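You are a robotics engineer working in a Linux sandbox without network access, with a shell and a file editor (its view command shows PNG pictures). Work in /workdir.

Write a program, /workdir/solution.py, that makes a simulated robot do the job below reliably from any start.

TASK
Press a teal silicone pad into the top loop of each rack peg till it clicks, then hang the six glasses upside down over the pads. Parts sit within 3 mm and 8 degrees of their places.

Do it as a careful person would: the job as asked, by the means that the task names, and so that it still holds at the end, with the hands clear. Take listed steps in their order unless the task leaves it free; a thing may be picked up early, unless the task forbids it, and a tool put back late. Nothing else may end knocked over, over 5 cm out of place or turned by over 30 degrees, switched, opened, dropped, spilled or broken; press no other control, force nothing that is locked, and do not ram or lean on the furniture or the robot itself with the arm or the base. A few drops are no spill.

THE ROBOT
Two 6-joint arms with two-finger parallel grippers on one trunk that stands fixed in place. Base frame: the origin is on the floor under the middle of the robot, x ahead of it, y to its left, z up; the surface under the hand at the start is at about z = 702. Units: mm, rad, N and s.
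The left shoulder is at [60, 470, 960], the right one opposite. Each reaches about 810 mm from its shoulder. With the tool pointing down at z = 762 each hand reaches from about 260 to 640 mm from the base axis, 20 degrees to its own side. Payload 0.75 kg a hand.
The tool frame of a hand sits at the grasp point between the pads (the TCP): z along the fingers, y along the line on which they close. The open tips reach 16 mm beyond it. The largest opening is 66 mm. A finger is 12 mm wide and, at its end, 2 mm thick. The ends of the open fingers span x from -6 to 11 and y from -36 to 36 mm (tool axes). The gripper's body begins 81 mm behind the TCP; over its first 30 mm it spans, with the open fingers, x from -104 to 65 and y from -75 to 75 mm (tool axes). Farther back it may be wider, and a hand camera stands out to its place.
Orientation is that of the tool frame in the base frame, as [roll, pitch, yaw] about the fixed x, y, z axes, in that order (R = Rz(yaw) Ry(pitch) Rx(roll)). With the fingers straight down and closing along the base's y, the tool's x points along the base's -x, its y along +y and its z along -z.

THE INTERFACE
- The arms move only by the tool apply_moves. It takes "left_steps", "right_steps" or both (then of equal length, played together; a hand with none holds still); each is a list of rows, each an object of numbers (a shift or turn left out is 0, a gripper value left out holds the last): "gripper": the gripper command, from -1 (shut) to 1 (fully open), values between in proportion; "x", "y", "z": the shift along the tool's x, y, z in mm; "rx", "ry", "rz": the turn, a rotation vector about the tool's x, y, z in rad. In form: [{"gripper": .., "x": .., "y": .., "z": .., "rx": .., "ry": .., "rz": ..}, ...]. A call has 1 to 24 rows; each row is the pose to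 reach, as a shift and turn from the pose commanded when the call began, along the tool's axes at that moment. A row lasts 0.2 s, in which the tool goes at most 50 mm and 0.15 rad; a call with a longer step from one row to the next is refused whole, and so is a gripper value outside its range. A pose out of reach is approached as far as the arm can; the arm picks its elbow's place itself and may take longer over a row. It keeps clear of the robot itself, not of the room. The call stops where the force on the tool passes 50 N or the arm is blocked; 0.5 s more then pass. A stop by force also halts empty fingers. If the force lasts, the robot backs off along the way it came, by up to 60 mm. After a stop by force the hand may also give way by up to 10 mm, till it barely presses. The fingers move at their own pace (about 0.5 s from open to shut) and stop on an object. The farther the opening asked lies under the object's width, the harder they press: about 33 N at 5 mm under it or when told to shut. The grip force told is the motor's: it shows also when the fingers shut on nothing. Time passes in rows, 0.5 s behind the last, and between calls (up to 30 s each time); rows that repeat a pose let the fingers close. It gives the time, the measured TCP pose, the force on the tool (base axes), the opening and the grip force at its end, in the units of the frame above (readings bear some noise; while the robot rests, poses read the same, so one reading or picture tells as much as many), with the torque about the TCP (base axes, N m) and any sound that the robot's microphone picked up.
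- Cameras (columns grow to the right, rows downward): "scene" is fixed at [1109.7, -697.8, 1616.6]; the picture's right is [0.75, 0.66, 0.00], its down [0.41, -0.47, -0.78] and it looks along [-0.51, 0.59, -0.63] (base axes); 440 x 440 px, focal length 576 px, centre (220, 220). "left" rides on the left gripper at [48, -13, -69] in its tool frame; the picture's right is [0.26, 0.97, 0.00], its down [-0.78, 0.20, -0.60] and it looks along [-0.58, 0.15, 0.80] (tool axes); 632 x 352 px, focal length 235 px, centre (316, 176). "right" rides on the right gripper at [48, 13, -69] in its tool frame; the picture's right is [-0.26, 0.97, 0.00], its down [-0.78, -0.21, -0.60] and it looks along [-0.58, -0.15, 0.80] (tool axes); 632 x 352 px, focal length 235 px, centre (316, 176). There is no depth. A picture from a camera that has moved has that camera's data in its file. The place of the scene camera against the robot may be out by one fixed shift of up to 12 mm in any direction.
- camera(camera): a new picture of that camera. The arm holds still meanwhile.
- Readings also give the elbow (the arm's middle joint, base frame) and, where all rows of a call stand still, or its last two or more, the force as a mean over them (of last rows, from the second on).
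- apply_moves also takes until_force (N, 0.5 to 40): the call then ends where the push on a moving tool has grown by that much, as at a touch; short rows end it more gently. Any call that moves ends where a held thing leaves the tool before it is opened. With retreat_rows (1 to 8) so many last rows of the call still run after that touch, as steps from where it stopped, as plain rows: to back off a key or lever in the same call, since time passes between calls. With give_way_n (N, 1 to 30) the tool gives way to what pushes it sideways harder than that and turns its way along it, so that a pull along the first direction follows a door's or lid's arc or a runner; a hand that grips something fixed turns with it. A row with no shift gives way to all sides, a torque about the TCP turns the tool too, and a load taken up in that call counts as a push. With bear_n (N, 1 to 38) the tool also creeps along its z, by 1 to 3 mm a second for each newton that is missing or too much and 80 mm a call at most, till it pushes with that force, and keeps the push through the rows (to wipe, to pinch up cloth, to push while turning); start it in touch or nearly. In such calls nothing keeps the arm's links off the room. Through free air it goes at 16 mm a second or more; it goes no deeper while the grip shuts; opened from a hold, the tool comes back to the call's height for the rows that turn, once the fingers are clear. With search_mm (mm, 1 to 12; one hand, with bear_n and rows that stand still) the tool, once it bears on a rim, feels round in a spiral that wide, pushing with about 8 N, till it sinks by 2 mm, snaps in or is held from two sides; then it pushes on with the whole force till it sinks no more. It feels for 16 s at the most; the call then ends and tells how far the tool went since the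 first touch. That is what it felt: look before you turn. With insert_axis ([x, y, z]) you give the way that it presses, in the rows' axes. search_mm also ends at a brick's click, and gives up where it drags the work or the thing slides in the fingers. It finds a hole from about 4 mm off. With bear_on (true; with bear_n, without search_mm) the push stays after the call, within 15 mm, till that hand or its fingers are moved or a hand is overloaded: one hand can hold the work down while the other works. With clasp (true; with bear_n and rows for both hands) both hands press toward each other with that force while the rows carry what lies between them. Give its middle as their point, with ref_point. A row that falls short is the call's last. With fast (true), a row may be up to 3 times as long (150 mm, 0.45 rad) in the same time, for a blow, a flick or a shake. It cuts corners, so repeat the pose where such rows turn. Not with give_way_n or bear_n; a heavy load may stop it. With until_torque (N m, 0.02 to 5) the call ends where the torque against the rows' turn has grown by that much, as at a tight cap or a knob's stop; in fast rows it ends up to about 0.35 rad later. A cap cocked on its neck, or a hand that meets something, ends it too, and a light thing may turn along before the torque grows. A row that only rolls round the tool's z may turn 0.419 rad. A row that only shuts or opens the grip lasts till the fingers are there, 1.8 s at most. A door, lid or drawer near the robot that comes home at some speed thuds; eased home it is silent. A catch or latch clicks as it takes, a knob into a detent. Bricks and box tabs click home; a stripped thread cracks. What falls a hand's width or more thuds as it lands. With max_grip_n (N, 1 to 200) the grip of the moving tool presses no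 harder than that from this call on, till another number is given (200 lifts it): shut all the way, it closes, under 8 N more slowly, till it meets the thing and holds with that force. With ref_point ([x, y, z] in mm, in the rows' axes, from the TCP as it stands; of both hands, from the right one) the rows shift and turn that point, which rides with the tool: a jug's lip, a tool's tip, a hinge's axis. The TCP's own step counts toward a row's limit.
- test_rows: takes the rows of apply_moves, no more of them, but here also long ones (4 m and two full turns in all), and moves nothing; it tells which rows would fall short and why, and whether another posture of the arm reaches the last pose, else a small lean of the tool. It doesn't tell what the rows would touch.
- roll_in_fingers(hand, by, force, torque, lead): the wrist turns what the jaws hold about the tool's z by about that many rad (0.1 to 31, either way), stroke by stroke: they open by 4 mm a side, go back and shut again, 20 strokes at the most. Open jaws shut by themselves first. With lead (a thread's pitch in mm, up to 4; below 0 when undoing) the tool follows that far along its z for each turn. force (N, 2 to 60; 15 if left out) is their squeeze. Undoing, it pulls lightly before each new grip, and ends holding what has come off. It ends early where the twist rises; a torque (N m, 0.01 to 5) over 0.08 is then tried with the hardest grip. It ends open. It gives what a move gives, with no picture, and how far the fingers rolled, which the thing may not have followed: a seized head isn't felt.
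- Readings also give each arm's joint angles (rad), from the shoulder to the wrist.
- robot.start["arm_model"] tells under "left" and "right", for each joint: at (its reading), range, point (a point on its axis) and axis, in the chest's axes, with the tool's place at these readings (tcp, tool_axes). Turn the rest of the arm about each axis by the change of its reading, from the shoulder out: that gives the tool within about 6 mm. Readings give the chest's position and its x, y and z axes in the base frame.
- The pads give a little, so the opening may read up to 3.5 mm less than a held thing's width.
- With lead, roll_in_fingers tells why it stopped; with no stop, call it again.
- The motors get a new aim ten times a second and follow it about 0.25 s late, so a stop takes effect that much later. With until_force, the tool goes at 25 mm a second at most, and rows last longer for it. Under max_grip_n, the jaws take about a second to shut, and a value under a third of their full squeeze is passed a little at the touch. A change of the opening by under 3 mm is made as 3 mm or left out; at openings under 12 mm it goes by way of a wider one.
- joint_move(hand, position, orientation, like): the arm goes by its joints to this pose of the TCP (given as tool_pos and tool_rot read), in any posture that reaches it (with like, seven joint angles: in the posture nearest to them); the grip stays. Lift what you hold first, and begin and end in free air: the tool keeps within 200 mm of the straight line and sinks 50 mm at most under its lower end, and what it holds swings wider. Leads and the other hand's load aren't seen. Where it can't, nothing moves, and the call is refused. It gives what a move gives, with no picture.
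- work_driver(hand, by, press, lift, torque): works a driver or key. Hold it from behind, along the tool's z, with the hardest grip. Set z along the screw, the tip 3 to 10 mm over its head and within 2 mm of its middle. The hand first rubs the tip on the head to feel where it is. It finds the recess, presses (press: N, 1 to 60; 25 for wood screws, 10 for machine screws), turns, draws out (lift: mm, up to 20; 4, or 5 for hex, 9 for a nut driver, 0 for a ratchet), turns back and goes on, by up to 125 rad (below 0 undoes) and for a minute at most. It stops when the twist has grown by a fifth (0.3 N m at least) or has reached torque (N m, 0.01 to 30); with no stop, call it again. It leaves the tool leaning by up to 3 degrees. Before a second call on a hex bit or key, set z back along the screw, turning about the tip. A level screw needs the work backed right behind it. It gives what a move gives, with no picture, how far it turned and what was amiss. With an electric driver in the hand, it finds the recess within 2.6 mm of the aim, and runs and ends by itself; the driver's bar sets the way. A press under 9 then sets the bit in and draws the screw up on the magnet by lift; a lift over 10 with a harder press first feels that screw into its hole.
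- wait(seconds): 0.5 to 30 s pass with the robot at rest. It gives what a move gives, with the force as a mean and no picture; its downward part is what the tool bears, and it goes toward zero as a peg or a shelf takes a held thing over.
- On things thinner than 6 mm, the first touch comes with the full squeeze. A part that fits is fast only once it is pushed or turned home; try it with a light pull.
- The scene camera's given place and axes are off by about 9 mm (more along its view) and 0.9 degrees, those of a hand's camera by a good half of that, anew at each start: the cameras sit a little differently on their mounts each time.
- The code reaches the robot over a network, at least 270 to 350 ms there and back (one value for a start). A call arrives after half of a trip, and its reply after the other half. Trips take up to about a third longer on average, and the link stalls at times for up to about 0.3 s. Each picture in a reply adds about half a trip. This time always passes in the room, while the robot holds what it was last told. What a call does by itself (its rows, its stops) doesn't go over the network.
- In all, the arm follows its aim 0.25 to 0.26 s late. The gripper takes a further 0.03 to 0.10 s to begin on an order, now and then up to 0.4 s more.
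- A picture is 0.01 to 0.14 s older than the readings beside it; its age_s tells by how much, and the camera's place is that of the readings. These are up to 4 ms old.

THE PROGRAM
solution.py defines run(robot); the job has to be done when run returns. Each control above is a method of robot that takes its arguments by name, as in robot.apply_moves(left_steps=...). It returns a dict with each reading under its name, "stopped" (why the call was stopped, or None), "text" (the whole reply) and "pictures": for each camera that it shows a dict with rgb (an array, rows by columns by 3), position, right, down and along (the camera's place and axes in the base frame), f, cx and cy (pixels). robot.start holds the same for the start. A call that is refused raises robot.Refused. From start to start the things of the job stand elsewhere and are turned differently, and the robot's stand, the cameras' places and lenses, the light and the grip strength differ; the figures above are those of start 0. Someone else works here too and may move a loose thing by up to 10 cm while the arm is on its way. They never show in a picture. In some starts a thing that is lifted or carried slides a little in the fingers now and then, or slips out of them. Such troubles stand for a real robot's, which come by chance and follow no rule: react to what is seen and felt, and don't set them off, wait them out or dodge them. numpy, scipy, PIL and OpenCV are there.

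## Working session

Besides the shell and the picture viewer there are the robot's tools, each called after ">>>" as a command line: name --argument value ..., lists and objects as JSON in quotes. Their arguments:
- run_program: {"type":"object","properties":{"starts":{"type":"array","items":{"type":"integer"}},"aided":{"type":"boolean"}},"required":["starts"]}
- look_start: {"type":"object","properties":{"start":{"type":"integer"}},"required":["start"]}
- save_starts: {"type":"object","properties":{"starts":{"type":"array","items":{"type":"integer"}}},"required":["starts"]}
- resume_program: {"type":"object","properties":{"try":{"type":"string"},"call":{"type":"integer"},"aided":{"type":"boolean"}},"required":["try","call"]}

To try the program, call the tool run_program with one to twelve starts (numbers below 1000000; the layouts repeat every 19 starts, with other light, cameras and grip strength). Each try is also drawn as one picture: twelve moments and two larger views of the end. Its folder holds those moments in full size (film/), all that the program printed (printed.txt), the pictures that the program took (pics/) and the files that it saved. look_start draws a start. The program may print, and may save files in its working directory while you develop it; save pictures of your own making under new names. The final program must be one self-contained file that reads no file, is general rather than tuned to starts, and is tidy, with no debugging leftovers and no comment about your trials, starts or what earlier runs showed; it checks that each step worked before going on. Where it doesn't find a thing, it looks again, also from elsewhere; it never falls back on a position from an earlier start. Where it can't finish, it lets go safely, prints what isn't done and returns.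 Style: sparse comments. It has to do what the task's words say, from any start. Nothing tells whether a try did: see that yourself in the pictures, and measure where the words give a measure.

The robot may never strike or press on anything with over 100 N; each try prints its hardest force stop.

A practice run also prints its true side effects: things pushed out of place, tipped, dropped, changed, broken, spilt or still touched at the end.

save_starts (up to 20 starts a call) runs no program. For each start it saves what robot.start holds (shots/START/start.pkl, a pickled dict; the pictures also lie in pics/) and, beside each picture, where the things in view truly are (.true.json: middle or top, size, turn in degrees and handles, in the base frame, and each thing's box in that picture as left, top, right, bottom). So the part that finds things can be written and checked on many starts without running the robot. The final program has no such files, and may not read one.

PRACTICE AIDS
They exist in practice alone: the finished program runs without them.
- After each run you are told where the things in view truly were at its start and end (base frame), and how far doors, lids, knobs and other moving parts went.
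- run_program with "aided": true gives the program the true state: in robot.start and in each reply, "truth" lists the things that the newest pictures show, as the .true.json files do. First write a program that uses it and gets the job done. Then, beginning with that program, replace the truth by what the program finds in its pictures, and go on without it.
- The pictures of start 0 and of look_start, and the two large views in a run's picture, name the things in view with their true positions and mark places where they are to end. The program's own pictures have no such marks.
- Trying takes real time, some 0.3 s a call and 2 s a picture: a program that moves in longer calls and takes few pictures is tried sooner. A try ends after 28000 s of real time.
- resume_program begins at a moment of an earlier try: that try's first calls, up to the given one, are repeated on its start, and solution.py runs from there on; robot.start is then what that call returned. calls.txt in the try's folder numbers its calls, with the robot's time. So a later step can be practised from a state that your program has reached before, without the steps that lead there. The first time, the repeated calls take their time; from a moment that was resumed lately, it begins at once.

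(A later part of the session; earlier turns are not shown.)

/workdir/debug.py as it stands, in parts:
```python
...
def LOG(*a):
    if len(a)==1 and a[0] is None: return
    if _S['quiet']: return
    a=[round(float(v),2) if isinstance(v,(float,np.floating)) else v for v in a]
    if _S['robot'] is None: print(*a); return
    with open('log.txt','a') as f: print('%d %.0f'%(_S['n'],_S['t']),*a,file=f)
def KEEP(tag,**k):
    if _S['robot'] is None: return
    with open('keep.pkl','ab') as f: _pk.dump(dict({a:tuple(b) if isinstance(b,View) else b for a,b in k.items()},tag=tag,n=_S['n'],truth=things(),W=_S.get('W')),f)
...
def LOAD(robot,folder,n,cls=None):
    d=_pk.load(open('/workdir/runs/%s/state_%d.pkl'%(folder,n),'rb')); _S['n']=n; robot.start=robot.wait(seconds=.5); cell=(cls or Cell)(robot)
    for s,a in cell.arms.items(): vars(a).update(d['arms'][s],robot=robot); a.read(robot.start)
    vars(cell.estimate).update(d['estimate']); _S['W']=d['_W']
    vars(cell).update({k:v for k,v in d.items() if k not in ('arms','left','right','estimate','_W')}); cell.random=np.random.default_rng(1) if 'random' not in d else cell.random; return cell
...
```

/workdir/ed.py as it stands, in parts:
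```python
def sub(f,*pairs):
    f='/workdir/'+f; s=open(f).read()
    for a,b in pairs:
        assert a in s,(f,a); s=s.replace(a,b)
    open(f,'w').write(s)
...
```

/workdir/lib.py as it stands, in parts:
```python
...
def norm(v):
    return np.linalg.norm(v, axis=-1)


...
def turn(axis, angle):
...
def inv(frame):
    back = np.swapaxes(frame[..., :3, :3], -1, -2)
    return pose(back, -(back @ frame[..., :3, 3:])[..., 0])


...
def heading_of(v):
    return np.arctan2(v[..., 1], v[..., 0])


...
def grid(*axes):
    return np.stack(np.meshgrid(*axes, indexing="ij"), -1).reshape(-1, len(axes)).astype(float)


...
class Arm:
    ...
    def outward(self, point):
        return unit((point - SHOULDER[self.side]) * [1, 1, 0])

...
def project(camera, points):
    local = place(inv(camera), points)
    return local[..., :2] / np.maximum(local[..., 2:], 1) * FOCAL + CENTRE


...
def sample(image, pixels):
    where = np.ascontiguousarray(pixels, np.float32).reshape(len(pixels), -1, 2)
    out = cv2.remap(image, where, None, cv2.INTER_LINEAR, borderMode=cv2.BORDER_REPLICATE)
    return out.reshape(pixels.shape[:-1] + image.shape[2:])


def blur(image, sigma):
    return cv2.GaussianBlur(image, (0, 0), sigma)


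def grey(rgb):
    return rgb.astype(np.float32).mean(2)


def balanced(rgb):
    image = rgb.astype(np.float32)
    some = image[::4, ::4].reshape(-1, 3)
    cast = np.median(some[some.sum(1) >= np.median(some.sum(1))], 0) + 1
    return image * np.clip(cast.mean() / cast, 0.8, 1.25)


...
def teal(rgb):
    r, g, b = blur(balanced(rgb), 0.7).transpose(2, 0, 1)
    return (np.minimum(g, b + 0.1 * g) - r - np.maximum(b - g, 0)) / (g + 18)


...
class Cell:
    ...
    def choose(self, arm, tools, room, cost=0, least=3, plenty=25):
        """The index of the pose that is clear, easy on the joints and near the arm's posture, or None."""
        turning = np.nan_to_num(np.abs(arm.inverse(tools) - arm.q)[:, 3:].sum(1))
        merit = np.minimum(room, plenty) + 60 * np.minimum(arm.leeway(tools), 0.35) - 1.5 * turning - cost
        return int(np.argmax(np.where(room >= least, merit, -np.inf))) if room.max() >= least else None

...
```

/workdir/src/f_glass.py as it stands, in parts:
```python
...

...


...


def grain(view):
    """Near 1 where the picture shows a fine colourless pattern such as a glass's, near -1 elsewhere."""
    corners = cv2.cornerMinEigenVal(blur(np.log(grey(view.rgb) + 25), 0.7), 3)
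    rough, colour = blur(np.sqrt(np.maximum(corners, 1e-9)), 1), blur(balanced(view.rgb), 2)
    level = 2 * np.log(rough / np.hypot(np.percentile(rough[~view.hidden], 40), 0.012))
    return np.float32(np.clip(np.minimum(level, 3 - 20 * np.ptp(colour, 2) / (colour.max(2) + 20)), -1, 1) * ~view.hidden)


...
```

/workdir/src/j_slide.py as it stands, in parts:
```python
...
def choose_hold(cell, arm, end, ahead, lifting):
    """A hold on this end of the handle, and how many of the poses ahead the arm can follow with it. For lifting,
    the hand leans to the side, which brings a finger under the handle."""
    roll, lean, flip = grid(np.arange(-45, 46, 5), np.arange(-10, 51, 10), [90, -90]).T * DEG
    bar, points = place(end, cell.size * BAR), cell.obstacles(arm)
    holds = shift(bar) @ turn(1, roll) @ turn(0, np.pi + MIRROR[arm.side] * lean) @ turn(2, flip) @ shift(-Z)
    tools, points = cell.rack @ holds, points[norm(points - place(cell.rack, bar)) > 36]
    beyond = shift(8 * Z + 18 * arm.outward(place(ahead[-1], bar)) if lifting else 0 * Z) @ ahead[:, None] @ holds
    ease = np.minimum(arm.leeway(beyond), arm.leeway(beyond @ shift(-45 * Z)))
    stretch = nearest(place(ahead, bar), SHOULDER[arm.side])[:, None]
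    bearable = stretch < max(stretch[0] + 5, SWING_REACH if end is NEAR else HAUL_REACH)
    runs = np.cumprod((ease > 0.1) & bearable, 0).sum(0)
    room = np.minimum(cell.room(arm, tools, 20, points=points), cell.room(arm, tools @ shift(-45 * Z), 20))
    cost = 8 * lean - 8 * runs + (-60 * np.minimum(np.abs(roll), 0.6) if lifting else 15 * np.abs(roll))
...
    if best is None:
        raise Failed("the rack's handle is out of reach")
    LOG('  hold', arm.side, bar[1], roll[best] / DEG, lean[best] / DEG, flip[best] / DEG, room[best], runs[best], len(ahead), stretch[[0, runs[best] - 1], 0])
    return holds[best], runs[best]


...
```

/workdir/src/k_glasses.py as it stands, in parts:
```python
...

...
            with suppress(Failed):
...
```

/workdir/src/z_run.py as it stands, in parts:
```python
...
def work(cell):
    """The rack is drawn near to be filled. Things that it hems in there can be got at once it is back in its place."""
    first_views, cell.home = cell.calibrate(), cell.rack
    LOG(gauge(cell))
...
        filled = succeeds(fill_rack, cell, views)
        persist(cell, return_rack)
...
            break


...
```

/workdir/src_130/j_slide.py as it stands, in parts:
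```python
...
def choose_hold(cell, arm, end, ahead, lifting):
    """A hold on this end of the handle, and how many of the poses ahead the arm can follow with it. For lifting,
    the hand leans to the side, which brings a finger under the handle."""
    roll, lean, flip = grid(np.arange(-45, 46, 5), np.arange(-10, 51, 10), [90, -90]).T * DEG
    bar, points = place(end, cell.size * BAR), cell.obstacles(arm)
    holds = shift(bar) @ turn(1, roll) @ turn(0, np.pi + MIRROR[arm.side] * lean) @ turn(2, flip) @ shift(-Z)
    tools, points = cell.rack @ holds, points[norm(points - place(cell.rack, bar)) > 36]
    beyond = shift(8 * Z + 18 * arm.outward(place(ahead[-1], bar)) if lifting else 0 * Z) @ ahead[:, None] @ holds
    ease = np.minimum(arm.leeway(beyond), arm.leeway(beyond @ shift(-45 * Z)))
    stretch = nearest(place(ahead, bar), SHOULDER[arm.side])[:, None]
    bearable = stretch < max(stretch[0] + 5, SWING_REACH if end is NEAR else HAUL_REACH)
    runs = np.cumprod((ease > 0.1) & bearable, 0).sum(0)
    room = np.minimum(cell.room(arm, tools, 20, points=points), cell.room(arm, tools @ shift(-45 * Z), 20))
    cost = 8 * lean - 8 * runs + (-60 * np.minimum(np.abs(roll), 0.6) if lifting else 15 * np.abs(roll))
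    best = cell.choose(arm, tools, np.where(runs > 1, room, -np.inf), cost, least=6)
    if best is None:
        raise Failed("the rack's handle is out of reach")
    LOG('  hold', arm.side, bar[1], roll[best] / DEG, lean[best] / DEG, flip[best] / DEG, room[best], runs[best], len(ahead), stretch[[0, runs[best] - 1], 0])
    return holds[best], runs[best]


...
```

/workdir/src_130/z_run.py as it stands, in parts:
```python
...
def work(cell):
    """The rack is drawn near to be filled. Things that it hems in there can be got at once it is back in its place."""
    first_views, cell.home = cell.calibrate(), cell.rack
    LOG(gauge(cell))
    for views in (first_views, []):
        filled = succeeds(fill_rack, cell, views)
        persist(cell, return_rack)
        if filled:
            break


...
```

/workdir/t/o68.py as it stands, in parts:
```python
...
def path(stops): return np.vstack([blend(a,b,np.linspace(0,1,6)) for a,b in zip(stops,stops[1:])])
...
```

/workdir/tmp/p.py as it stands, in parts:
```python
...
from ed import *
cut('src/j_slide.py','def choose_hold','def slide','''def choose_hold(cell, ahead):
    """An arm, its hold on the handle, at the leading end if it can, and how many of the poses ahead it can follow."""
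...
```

```bash
cd /workdir && cat ed.py build.py && cat > /tmp/e.py <<'EOF'
import sys; sys.path.insert(0,'/workdir')
from ed import *
sub('src/f_glass.py',('''def grain(view):''','''def far_edge(image, camera, size, radius, depth, rounding, span, band):
    """Fits the far side of a round edge that is bright within. Returns its offset and how well it shows."""
    angles, eye = np.linspace(-span, span, 40), camera[:3, 3]
    radii = radius + rounding * (np.hypot(1, np.cos(angles) * (norm(eye[:2]) + radius) / eye[2]) - 1)
    spokes = turn(2, angles + heading_of(-eye))[:, :3, 0]
    arcs = size * np.vstack([spokes * (radii[:, None] + band * d) + depth * Z for d in (-1, -0.5, 0.5, 1)])
    offsets = grid(np.arange(-12, 12, 0.3), np.arange(-12, 12, 0.3), [0])
    inner, outer = np.split(sample(image, project(camera, offsets[:, None] + arcs)), 2, 1)
    score = np.clip(inner - outer, -0.5, 0.5).mean(1)
    return offsets[score >= score.max() - 0.05 * abs(score.max())].mean(0), score.max()


def pad_from_afar(view, guess, size):
    """The way from a hung glass's axis to its pad, in a slanting view, or None."""
    camera, colour = inv(guess) @ view.camera, teal(view.rgb) * (blur(balanced(view.rgb), 0.7)[..., 1] + 18) / 150
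    foot, foot_shows = far_edge(-np.log(grey(view.rgb) + 12), camera, size, 34.75, 5.25, 5, 1.2, 1.5)
    pad, pad_shows = far_edge(colour, camera, size, 16.6, 6.8, 0, 1.7, 2)
    LOG('  afar', foot[:2], (foot - pad)[:2], foot_shows, pad_shows)
    return guess[:3, :3] @ (pad - foot) if foot_shows > 0.25 and pad_shows > 0.1 else None


def grain(view):'''))
open('src/k_glasses.py','a').write('''

def all_centred(cell):
    """Looks at each hung glass from two places. Tells whether all are still well over their pads."""
    hanging = {peg: cell.rack @ cell.hanging(peg) for peg in cell.hung}
    for peg in sorted(hanging, key=lambda peg: hanging[peg][1, 3]):
        foot, offs = hanging[peg][:3, 3], []
        arm = cell.left if foot[1] > 0 else cell.right
        for back in (120, 170):
            with suppress(Failed):
                view = cell.view(arm, foot + 150 * Z - back * arm.outward(foot), foot - 10 * Z, roll=0)
                KEEP('far', view=view, guess=hanging[peg], size=cell.size, peg=peg, back=back, side=arm.side) if view else 0
                offs.append(view and pad_from_afar(view, hanging[peg], cell.size))
        cell.hung[peg] = min((norm(off) for off in offs if off is not None), default=cell.hung[peg])
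        LOG('afar', peg, arm.side, cell.hung[peg])
    return max(cell.hung.values()) < 2.5
''')
sub('src/z_run.py',('''    for views in (first_views, []):''','''    for views in (first_views, [], []):'''),('''        if filled:
''','''        if filled and all_centred(cell):
'''))
sub('src/j_slide.py',('''    best = cell.choose(arm, tools, np.where(runs > 1, room, -np.inf), cost, least=6)''','''    best = cell.choose(arm, tools, np.where(runs > 1, room, -np.inf), cost + 4 * np.clip(10 - room, 0, 10), least=6)'''))
EOF
python /tmp/e.py && python build.py && cat debug.py && cat src/i_pads.py
```

```text
def sub(f,*pairs):
    f='/workdir/'+f; s=open(f).read()
    for a,b in pairs:
        assert a in s,(f,a); s=s.replace(a,b)
    open(f,'w').write(s)
def cut(f,a,b,new):
    f='/workdir/'+f; s=open(f).read(); i=s.index(a); j=s.index(b,i+1) if b else len(s)
    open(f,'w').write(s[:i]+new+s[j:])
"""build.py [test.py]: joins src/*.py (and a test) into solution.py; 'final' strips the LOG lines"""
import glob,sys,re
final='final' in sys.argv
parts=[open(f).read().rstrip('\n') for f in sorted(glob.glob('/workdir/src/*.py'))]
txt='\n\n\n'.join(parts)+'\n'
if final:
    txt=''.join(l for l in txt.splitlines(True) if not re.match(r'\s*(LOG|KEEP|TRUE|SAVE|CHECK|FINAL)\(',l))
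else:
    txt+='\n\n'+open('/workdir/debug.py').read()
    open('/workdir/lib.py','w').write(txt)
    for a in sys.argv[1:]: txt+='\n\n'+open(a).read()
open('/workdir/solution.py','w').write(txt)
compile(txt,'solution.py','exec')
import ast,builtins,dis,types
code=compile(txt,'s','exec'); G={}; exec(code,G)
def walk(c):
    for i in dis.get_instructions(c):
        if i.opname=='LOAD_GLOBAL' and i.argval not in G and not hasattr(builtins,i.argval): print('UNDEFINED',i.argval,'in',c.co_name)
    for k in c.co_consts:
        if isinstance(k,types.CodeType): walk(k)
walk(code)
src=''.join(l for l in '\n'.join(parts).splitlines(True) if not re.match(r'\s*(LOG|KEEP|TRUE|SAVE|CHECK|FINAL)\(',l))
for n in set(re.findall(r'def (\w+)',src))|set(re.findall(r'\b[A-Z][A-Z_]+\b',src)):
    if len(re.findall(r'\b%s\b'%n,src))<2 and n!='run' and 'cv2.'+n not in src: print('UNUSED',n)
attrs=set(re.findall(r'\b(?:cell|arm|self|left|right|estimate)\.(\w+)',src))
for a in attrs:
    if not re.search(r'def %s\b|self\.%s\b[^\n(]*=|    %s = '%(a,a,a),src): print('ATTR?',a)
import pickle as _pk, os as _os
np.set_printoptions(precision=2,suppress=True,linewidth=200)
_S=dict(n=0,t=0,last=None,robot=None,quiet=False)
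def LOG(*a):
    if len(a)==1 and a[0] is None: return
    if _S['quiet']: return
    a=[round(float(v),2) if isinstance(v,(float,np.floating)) else v for v in a]
    if _S['robot'] is None: print(*a); return
    with open('log.txt','a') as f: print('%d %.0f'%(_S['n'],_S['t']),*a,file=f)
def KEEP(tag,**k):
    if _S['robot'] is None: return
    with open('keep.pkl','ab') as f: _pk.dump(dict({a:tuple(b) if isinstance(b,View) else b for a,b in k.items()},tag=tag,n=_S['n'],truth=things(),W=_S.get('W')),f)
def SAVE(cell,tag=''):
    robots={s:a.robot for s,a in cell.arms.items()}
    for a in cell.arms.values(): a.robot=None
    n=_S['n']; _pk.dump(dict(vars(cell),arms={s:vars(a) for s,a in cell.arms.items()},left=0,right=0,estimate={k:v for k,v in vars(cell.estimate).items() if k!='arms'},_W=_S.get('W')),open('state_%d.pkl'%n,'wb')); LOG('SAVED',n,tag)
    for s,a in cell.arms.items(): a.robot=robots[s]
def LOAD(robot,folder,n,cls=None):
    d=_pk.load(open('/workdir/runs/%s/state_%d.pkl'%(folder,n),'rb')); _S['n']=n; robot.start=robot.wait(seconds=.5); cell=(cls or Cell)(robot)
    for s,a in cell.arms.items(): vars(a).update(d['arms'][s],robot=robot); a.read(robot.start)
    vars(cell.estimate).update(d['estimate']); _S['W']=d['_W']
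    vars(cell).update({k:v for k,v in d.items() if k not in ('arms','left','right','estimate','_W')}); cell.random=np.random.default_rng(1) if 'random' not in d else cell.random; return cell
def gauge(cell):
    t=_S['robot'].start.get('truth')
    if not t: return
    t=_S['rack'][0]; _S['W']=cell.rack@inv(pose(turn(2,(t['yaw']+90)*DEG),(*t['centre'][:2],t['foot_top_z'][0]))); LOG('gauge',_S['W'][:3,3],heading_of(_S['W'][:3,0])/DEG,'size',t['size'][0]/2.62)
def things(name=''):
    t=(_S['last'] or {}).get('truth') or []; t=t['things'] if isinstance(t,dict) else t
    return [x for x in t if name in x['name']]
def TRUE(name,near,tag=''):
    L=things(name)
    if L:
        W=_S.get('W',np.eye(4)); t=min(L,key=lambda t:norm(place(W,t['centre'])-near)); LOG('  true',tag,name,t['centre'],'est-true',near-place(W,t['centre']),'tilt',t['tilt'],'yaw',t.get('yaw')); return t
def kept(folder):
    out=[]
    with open(folder+'/keep.pkl','rb') as f:
        while True:
            try: out.append(_pk.load(f))
            except EOFError: return out
class Spy:
    def __init__(s,r): s._r=r; s.start=r.start; s.Refused=r.Refused; _S['robot']=s; _S['last']=r.start
    def __getattr__(s,k):
        def f(**kw):
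            _S['n']+=1; r=getattr(s._r,k)(**kw); _S['t']=r.get('time',_S['t'])
            if r.get('pictures'):
                _S['last']=r; _S['rack']=things('glass rack') or _S.get('rack'); _S['pads']=(_S.get('pads',[])+[t['centre'] for t in things('silicone') if t['centre'][2]>850])
            if k=='apply_moves' and _S.get('trace'):
                with open('trace.pkl','ab') as f: _pk.dump((_S['n'],kw,{a:b for a,b in r.items() if a not in('pictures','truth','text')}),f)
            if r.get('stopped') or r.get('heard'): LOG('  !',r.get('stopped'),r.get('heard'))
            for key in r:
                if 'reach' in key: LOG('  !',key,r[key])
            return r
        return f
if 'run' in globals():
    _run=run
    def run(robot): _run(Spy(robot))
VERBOSE=False
def draw(rgb,uv,box=None,k=2,gamma=.7,r=1.):
    x0,y0,x1,y1=box or (0,0,rgb.shape[1],rgb.shape[0])
    im=cv2.warpAffine((255*(rgb/255.)**gamma).astype(np.uint8),np.array([[k,0,(.5-x0)*k-.5],[0,k,(.5-y0)*k-.5]],float),(int((x1-x0)*k),int((y1-y0)*k)),flags=cv2.INTER_CUBIC)
    for U,c in zip(uv if isinstance(uv,list) else [uv],((255,0,0),(0,255,0),(0,120,255),(255,255,0))):
        for u in U.reshape(-1,2): cv2.circle(im,tuple(np.round(((u-[x0,y0]+.5)*k-.5)*16).clip(-99999,99999).astype(int).tolist()),int(16*r),c,-1,cv2.LINE_AA,4)
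    return im
def CHECK(peg,seen,off):
    G=things('embossed'); W=_S.get('W')
    if not G or W is None or not _S.get('pads'): return
    g=min(G,key=lambda t:norm((place(W,t['centre'])-seen[:3,3])[:2])); p=min(_S['pads'][::-1],key=lambda p:round(norm(np.subtract(p,g['centre'])[:2])/30))
    d=(W[:3,:3]@np.subtract(p,g['centre'])*[1,1,0])@seen[:3,:2]
    LOG('  TRUEOFF',peg,d,'err',None if off is None else off@seen[:3,:2]-d,'tilt',g['tilt'],'rack',[(*t['centre'][:2],t['yaw']) for t in things('glass rack')])
def FINAL():
    r=_S['robot']
    if not _S.get('W') is not None: return
    T={}
    for cam in ('scene','right','left'):
        r.camera(camera=cam)
        for t in things(): T[t['name'],tuple(t['centre'])]=t
    G=np.array([t['centre'] for t in T.values() if 'emboss' in t['name'] and t['centre'][2]>800]); R=[t for t in T.values() if t['name']=='glass rack'] or _S.get('rack')
    if len(G)<6 or not R: return LOG('FINAL',len(G),R)
    R=R[0]; best=None
    for yaw in R['yaw']+90+np.linspace(-.6,.6,7):
        g=place(inv(pose(turn(2,yaw*DEG),R['centre'])),G); L=LOOPS*R['size'][0]/262
        d=(g[np.argmin(norm((g[None]-L[:,None])[...,:2]),1)]-L)[:,:2]
        if best is None or (d**2).sum()<(best**2).sum(): best=d
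    LOG('FINAL',best.round(1).tolist(),'max',norm(best).max(),'tilts',sorted(t['tilt'] for t in T.values() if 'emboss' in t['name'])[0])
def OFFS(tag='',cams=('scene',)):
    r=_S['robot']; T={}
    if r is None or _S.get('W') is None: return
    for cam in cams:
        r.camera(camera=cam)
        for t in things(): T[t['name'],tuple(t['centre'])]=t
    GL=[t for t in T.values() if 'emboss' in t['name'] and t['centre'][2]>790]; G=np.array([t['centre'] for t in GL]); R=[t for t in T.values() if t['name']=='glass rack']
    if not len(G) or not R: return LOG('OFFS',tag,len(G),R)
    R=R[0]; best=None; L=LOOPS*R['size'][0]/262
    for yaw in R['yaw']+90+np.linspace(-.5,.5,7):
        g=place(inv(pose(turn(2,yaw*DEG),R['centre'])),G); k=np.argmin(norm((g[:,None]-L[None])[...,:2]),1)
        d=(g-L[k])[np.argsort(k),:2]
        if best is None or (d**2).sum()<(best**2).sum(): best=d
    LOG('OFFS',tag,R['centre'],R['yaw'],R['tilt'],'mean',best.mean(0),best.round(0).astype(int).tolist(),min(t['tilt'] for t in GL))
# ---- Setting things aside

def in_the_way(way, spots, margin):
    gaps = off_rack(way, spots)
    return gaps.min(0) < np.minimum(margin, gaps[0] - 1)


def pad_can_stay(way, spots, margin=0):
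    gaps, hemmed_in = off_rack(way, spots) - margin, np.maximum(255 - spots[..., 0], 0)
    return (gaps.min(0) > 45) & (gaps[-1] > 60 + hemmed_in) & (nearest(spots, SHOULDER["right"]) < 575 - margin)


def free_spots(cell):
    """Spots on the strip of table next to the robot, well in from its edges."""
    spots = grid(np.arange(258, 420, 11), np.arange(-601, 600, 11), [cell.table])
    x, y, _ = spots.T
    spots = spots[(x > 172 + 0.23 * np.abs(y)) & (x < 490 + 0.3 * y) & (place(inv(cell.way[0]), spots)[:, 1] < 420)]
    return spots[(nearest(spots, cell.pads) > 62) & (nearest(spots, cell.glasses) > 120)]


def pad_places(cell, arm):
    """Spots for a held pad, each with the tool poses that set it down as near upright as can be."""
    spots = free_spots(cell)
    spots = spots[pad_can_stay(cell.rack[None], spots, 15)]
    lasting = pad_can_stay(cell.way[np.argmin(apart(cell.way, cell.rack)):], spots, 15)
    tilt = np.ceil((angle_between(arm.pad[:3, 2], -Z) - 55 * DEG) / (np.pi / 2)) * np.pi / 2
    for spot in spots[np.argsort(spots[:, 0] + 0.5 * np.abs(spots[:, 1] + 200) - 1000 * lasting)]:
        pads = resting_pad(cell, spot, SPINS, -tilt * np.sign(arm.pad[0, 2]))
        if tilt:
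            next_grips = cap_grips(cell, pads[0], heading_of(pads[:, :3, 2]), STEEP)
            pads = pads[(cell.room(arm, next_grips, 52) > 10) & (arm.leeway(next_grips) > 0.25)]
        if len(pads):
            yield spot + cell.size * PAD_HEIGHT * Z, pads @ inv(arm.pad)


def glass_places(cell, arm):
    spots = free_spots(cell)
    spots = spots[off_rack(cell.way, spots).min(0) > 100]
    stance = shift(cell.size * GLASS_HEIGHT * Z) @ turn(0, np.pi) if arm.holds_foot else np.eye(4)
    too_far = np.maximum(nearest(spots, SHOULDER["right"]) - 590, 0) * arm.holds_foot
    for spot in spots[np.argsort(nearest(spots, cell.left.tool[:3, 3]) + 20 * too_far)]:
        yield spot, shift(spot) @ turn(2, SPINS) @ stance @ inv(arm.glass)


def set_aside(cell, arm):
    """Sets what the hand holds on a free spot next to the robot, off the rack's way."""
    places, things = (glass_places, cell.glasses) if arm.pad is None else (pad_places, cell.pads)
    width = np.clip(arm.width + 17, 30, OPEN)
    for spot, tools in places(cell, arm):
        tool = cell.choose_low(arm, tools, width)
        if tool is not None:
            LOG('aside', spot, 'lean', angle_between(tool[:3, 2], -Z) / DEG)
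            cell.travel(arm, shift(60 * Z) @ tool)
            with arm.dip():
                arm.line(shift(6 * Z) @ tool, speed=70)
                arm.line(shift(-1.5 * Z) @ tool, speed=15)
                arm.release(width)
            return things.append(spot)
    raise Failed("there is no free place on the table")


# ---- Handling pads. One that has fallen over is righted by quarter turns, from one steep lean to the other.

STEEP = 41 * DEG


def resting_pad(cell, spot, heading, tilt):
    height = cell.table + cell.size * np.interp(abs(tilt), (0, np.pi / 2, np.pi), (10, 16.75, 6))
    return shift([*spot[:2], height]) @ turn(2, heading) @ turn(1, tilt) @ shift(6 * cell.size * Z)


def find_pad(cell, view, spot):
    """The pose of a pad on the table, upright, on its edge or upside down, and how well it fits."""
    def fit(heading, tilt, spread=(0.002, 0.002, 0.002, 4, 4, 0.3)):
        return fit_pad(view, resting_pad(cell, spot, heading, tilt), spread, cell.size)

    seen, quality = fit(0, 0)
    if quality < 0.6:
        return max((fit(heading, np.pi / 2, (0.3, 0.002, 0.002, 0.3, 4, 4)) for heading in SPINS[::9]),
                   key=lambda f: f[1])
    return fit(0, np.pi) if shows_plug(view, seen, cell.size) else (seen, quality)


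def cap_grips(cell, pad, spin, lean):
    middle = np.maximum(place(pad, -6 * cell.size * Z), (-np.inf, -np.inf, cell.table + 8))
    return shift(middle) @ turn(2, spin) @ turn(1, np.pi + lean) @ shift(3 * Z - TIP)


def go_over_pad(cell, pad):
    """Brings a hand over a pad. Returns its arm and the tool pose that takes the pad across its cap."""
    spins = SPINS[::2] if abs(pad[2, 2]) > 0.5 else heading_of(pad[:3, 2]) + np.array([0, np.pi])
    leans = [0, STEEP] + ([15 * DEG, -15 * DEG, 30 * DEG] if pad[2, 2] > 0.5 else [])
    tools = cap_grips(cell, pad, *grid(spins, leans).T)
    for arm in (cell.right, cell.left):
        grip = cell.choose_low(arm, tools, 52, 50 * angle_between(tools[:, :3, 2], -pad[:3, 2]))
        if grip is not None:
            cell.travel(arm, shift(60 * Z) @ grip, width=52)
            return arm, grip
    raise Failed("a pad lies where no hand can get at it")


def check_pad(cell, arm, view):
    seen, quality = fit_pad(view, arm.tool @ arm.pad, (0.002, 0.002, 0.002, 2.5, 0.7, 1.5), cell.size)
    LOG('  held', untwist(inv(arm.tool @ arm.pad) @ seen)[3:], quality, arm.width)
    KEEP('held', view=view, seen=seen, size=cell.size)
    if quality < 0.5 or arm.width < 20:
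        raise Failed("a pad doesn't sit right between the fingers")
    arm.pad = inv(arm.tool) @ seen
    return arm.pad


def lift_pad(cell, arm, pad, grip):
    with arm.dip():
        arm.line(shift(25 * Z) @ grip, shift(1.5 * Z) @ grip, speed=70)
        arm.settle(grip, (0.9, 1.8, 0.9))
        view = arm.look()
        seen, quality = fit_pad(view, pad, (0.002, 0.002, 0.002, 1.5, 1.5, 1), cell.size)
        LOG('  between', (seen - pad)[:3, 3], quality)
        KEEP('between', view=view, seen=seen, size=cell.size)
        if quality < 0.5 or norm((seen - pad)[:3, 3]) > 5:
            raise Failed("a pad has moved")
        held = inv(arm.tool) @ seen
        arm.pad = frame_along(unit(held[:3, 2] * [1, abs(pad[2, 2]), 1]), held[:3, 3] * [1, 0, 1])
        arm.grip(0)
        LOG('  gripped', arm.width)
    check_pad(cell, arm, arm.look())
    return arm


def take_pad(cell, index):
    """Lifts a loose pad. Returns the arm that holds it."""
    pad = resting_pad(cell, cell.pads.pop(index), 0, 0)
    for _ in range(4):
        arm, grip = go_over_pad(cell, pad)
        view, expected = arm.look(), pad
        spots = [spot for spot in cell.spot_loose_pads([view]) if nearest(spot, cell.pads) > 20] or [pad[:3, 3]]
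        pad, quality = find_pad(cell, view, spots[np.argmin(nearest(spots, pad[:3, 3]))])
        moved = (pad - expected)[:3, 3]
        LOG('pad', arm.side, pad[:3, 3], moved, quality, 'lean', angle_between(grip[:3, 2], -Z) / DEG, pad[:3, 2] if pad[2, 2] < 0.5 else '')
        KEEP('pad', view=view, seen=pad, size=cell.size)
        if quality > 0.6 and norm(moved) < 12 and angle_between(pad[:3, 2], expected[:3, 2]) < 8 * DEG:
            return lift_pad(cell, arm, pad, shift(moved) @ grip)
    raise Failed("a pad isn't where it was seen")


def pad_on_loop(cell, arm, peg):
    """The pose of the pad on the loop under a hand, or None."""
    view = arm.look()
    level = cell.sight_rack(arm, view) @ shift(cell.seat(peg) + 2 * Z)
    if sample(teal(view.rgb), project(inv(level) @ view.camera, ring(9, -4, 24))[None]).clip(0, 0.3).mean() < 0.15:
        return None
    return fit_pad(view, level, (0.002, 0.25, 0.002, 4, 4, 1.5), cell.size)[0]


def clear_loop(cell, peg):
    """If a pad lies loose on a loop, takes it off and sets it on the table."""
    pad = cell.rack @ shift(cell.seat(peg))
    for _ in range(2):
        arm, grip = go_over_pad(cell, pad)
        expected, pad = pad, pad_on_loop(cell, arm, peg)
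        if pad is None:
            return
        LOG('  perched', untwist(inv(expected) @ pad) * [57, 57, 57, 1, 1, 1])
    set_aside(cell, lift_pad(cell, arm, pad, shift((pad - expected)[:3, 3]) @ grip))


def push_home(arm, tool):
    """Touches down right over a pose, then presses harder and harder till there is a click or the fingers slide."""
    target, arm.heard = place(tool, TIP), ""
    for allowed in (1.3, 1.4, 1.6, 1.9, np.inf):
        arm.settle(shift(9.5 * Z) @ tool, (0.6, 0.6, 1.5))
        arm.line(shift(3 * Z) @ tool, speed=12, loaded=True)
        LOG('   touch', place(arm.tool, TIP) - target)
        if nearest(place(arm.tool, TIP), target) < allowed + 0.5:
            arm.push(tool, -5 * Z)
            LOG('   push', 5, place(arm.tool, TIP) - target, arm.force, arm.width)
        touch = place(arm.tool, TIP)
        if nearest(touch, target) < allowed or "snap" in arm.heard:
            break
        tool = shift((target - touch) * [0.5, 0.5, 0]) @ tool
    for force in (12, 19, 26, 33, 39):
        if "snap" in arm.heard or place(arm.tool, TIP)[2] < touch[2] - 2.5:
            break
        arm.push(tool, -force * Z)
        LOG('   push', force, place(arm.tool, TIP) - target, arm.force, arm.width)
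    arm.push(arm.tool, -2 * Z)


def press_on_loop(cell, peg):
    """Presses the pad in the right hand into a peg's loop or, with the fingertips, the pad that lies there.
    Tells whether it clicked. Lest the pad tip toward the loop's open side, the jaws close across the handle."""
    arm = cell.right
    held, width = (shift(TIP) @ turn(1, np.pi), 14) if arm.pad is None else (arm.pad, 44)
    tools = shift(cell.seat(peg) + 0.8 * np.sign(LOOPS[peg, 0]) * X) @ turn(2, SPINS) @ inv(held)
    tool = cell.choose_low(arm, cell.rack @ tools, width, 150 * np.maximum(np.abs(tools[:, 1, 1]), 0.6))
    if tool is None:
        raise Failed("a peg is out of reach")
    seated = inv(cell.rack) @ tool @ held
    LOG('press', peg, width, heading_of((inv(cell.rack) @ tool)[:3, 1]) / DEG, cell.room(arm, tool[None], width), arm.leeway(tool))
    cell.travel(arm, shift(60 * Z) @ tool, width)
    with arm.dip():
        arm.line(shift(14 * Z) @ tool, speed=60)
        view = arm.look()
        held = held if arm.pad is None else check_pad(cell, arm, view)
        with suppress(Failed):
            push_home(arm, cell.sight_rack(arm, view) @ seated @ inv(held))
        arm.release(width)
    pad, clicked = pad_on_loop(cell, arm, peg), "snap" in arm.heard
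    LOG('  lies', pad is not None and untwist(inv(cell.rack @ shift(cell.seat(peg))) @ pad) * [57, 57, 57, 1, 1, 1])
    if not clicked and (pad is None or nearest(pad[:3, 3], place(cell.rack, cell.seat(peg))) > 3):
        raise Failed("a pad doesn't stay in its loop")
    return clicked


def fit_next_pad(cell, failures):
    if len(cell.padded) == 6:
        return True
    peg = min(set(range(6)) - cell.padded)
    if failures:
        clear_loop(cell, peg)
    if not cell.pads:
        raise Failed("a pad wasn't found")
    arm = take_pad(cell, -failures % len(cell.pads))
    if arm is cell.left or angle_between(arm.pad[:3, 2], -Z) > 20 * DEG:
        set_aside(cell, arm)
    elif any(press_on_loop(cell, peg) for _ in range(2)):
        cell.padded.add(peg)
    else:
        raise Failed("a pad doesn't click in")
    return False
```

```bash
cd /workdir && python build.py && rm -rf src_132 && cp -r src src_132 && cat F L P
```

```text
#!/bin/bash
# F run : failures and ends of each start
for d in /workdir/runs/${1}*; do echo "== $(basename $d)"; grep 'FAILED\|END\| ! \|slide: off' $d/log.txt | grep -v 'None snap' | sed 's/  */ /g; s/\[ /[/g; s/(the readings.*//; s/hand out of reach, approached as far as the arm can/OOR/' | cut -c1-140; done
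#!/bin/bash
# L [run-prefix] : log without sightings
d=$(ls -d /workdir/runs/${1}* | tail -1); echo $d; grep -v ' sight \|SAVED' $d/log.txt | sed 's/  */ /g; s/\[ /[/g; s/array//g' | cut -c1-170; tail -3 $d/printed.txt
#!/bin/bash
# P run : per peg offsets seen after each release, and the rack's nudge
for d in runs/$1*; do echo -n "${d#*start}: "; sed 's/[][]/ /g' $d/log.txt | awk '/ hang /{if($4!=p||!f)printf " p%s",$4; p=$4; f=1} / hung /{f=0; if($NF=="None")printf ",-"; else printf ",%.0f",sqrt($NF^2+$(NF-1)^2)} /nudged/{printf "n%.0f",sqrt($4^2+$5^2)} /FAILED/{printf " F"}'; echo; done
```

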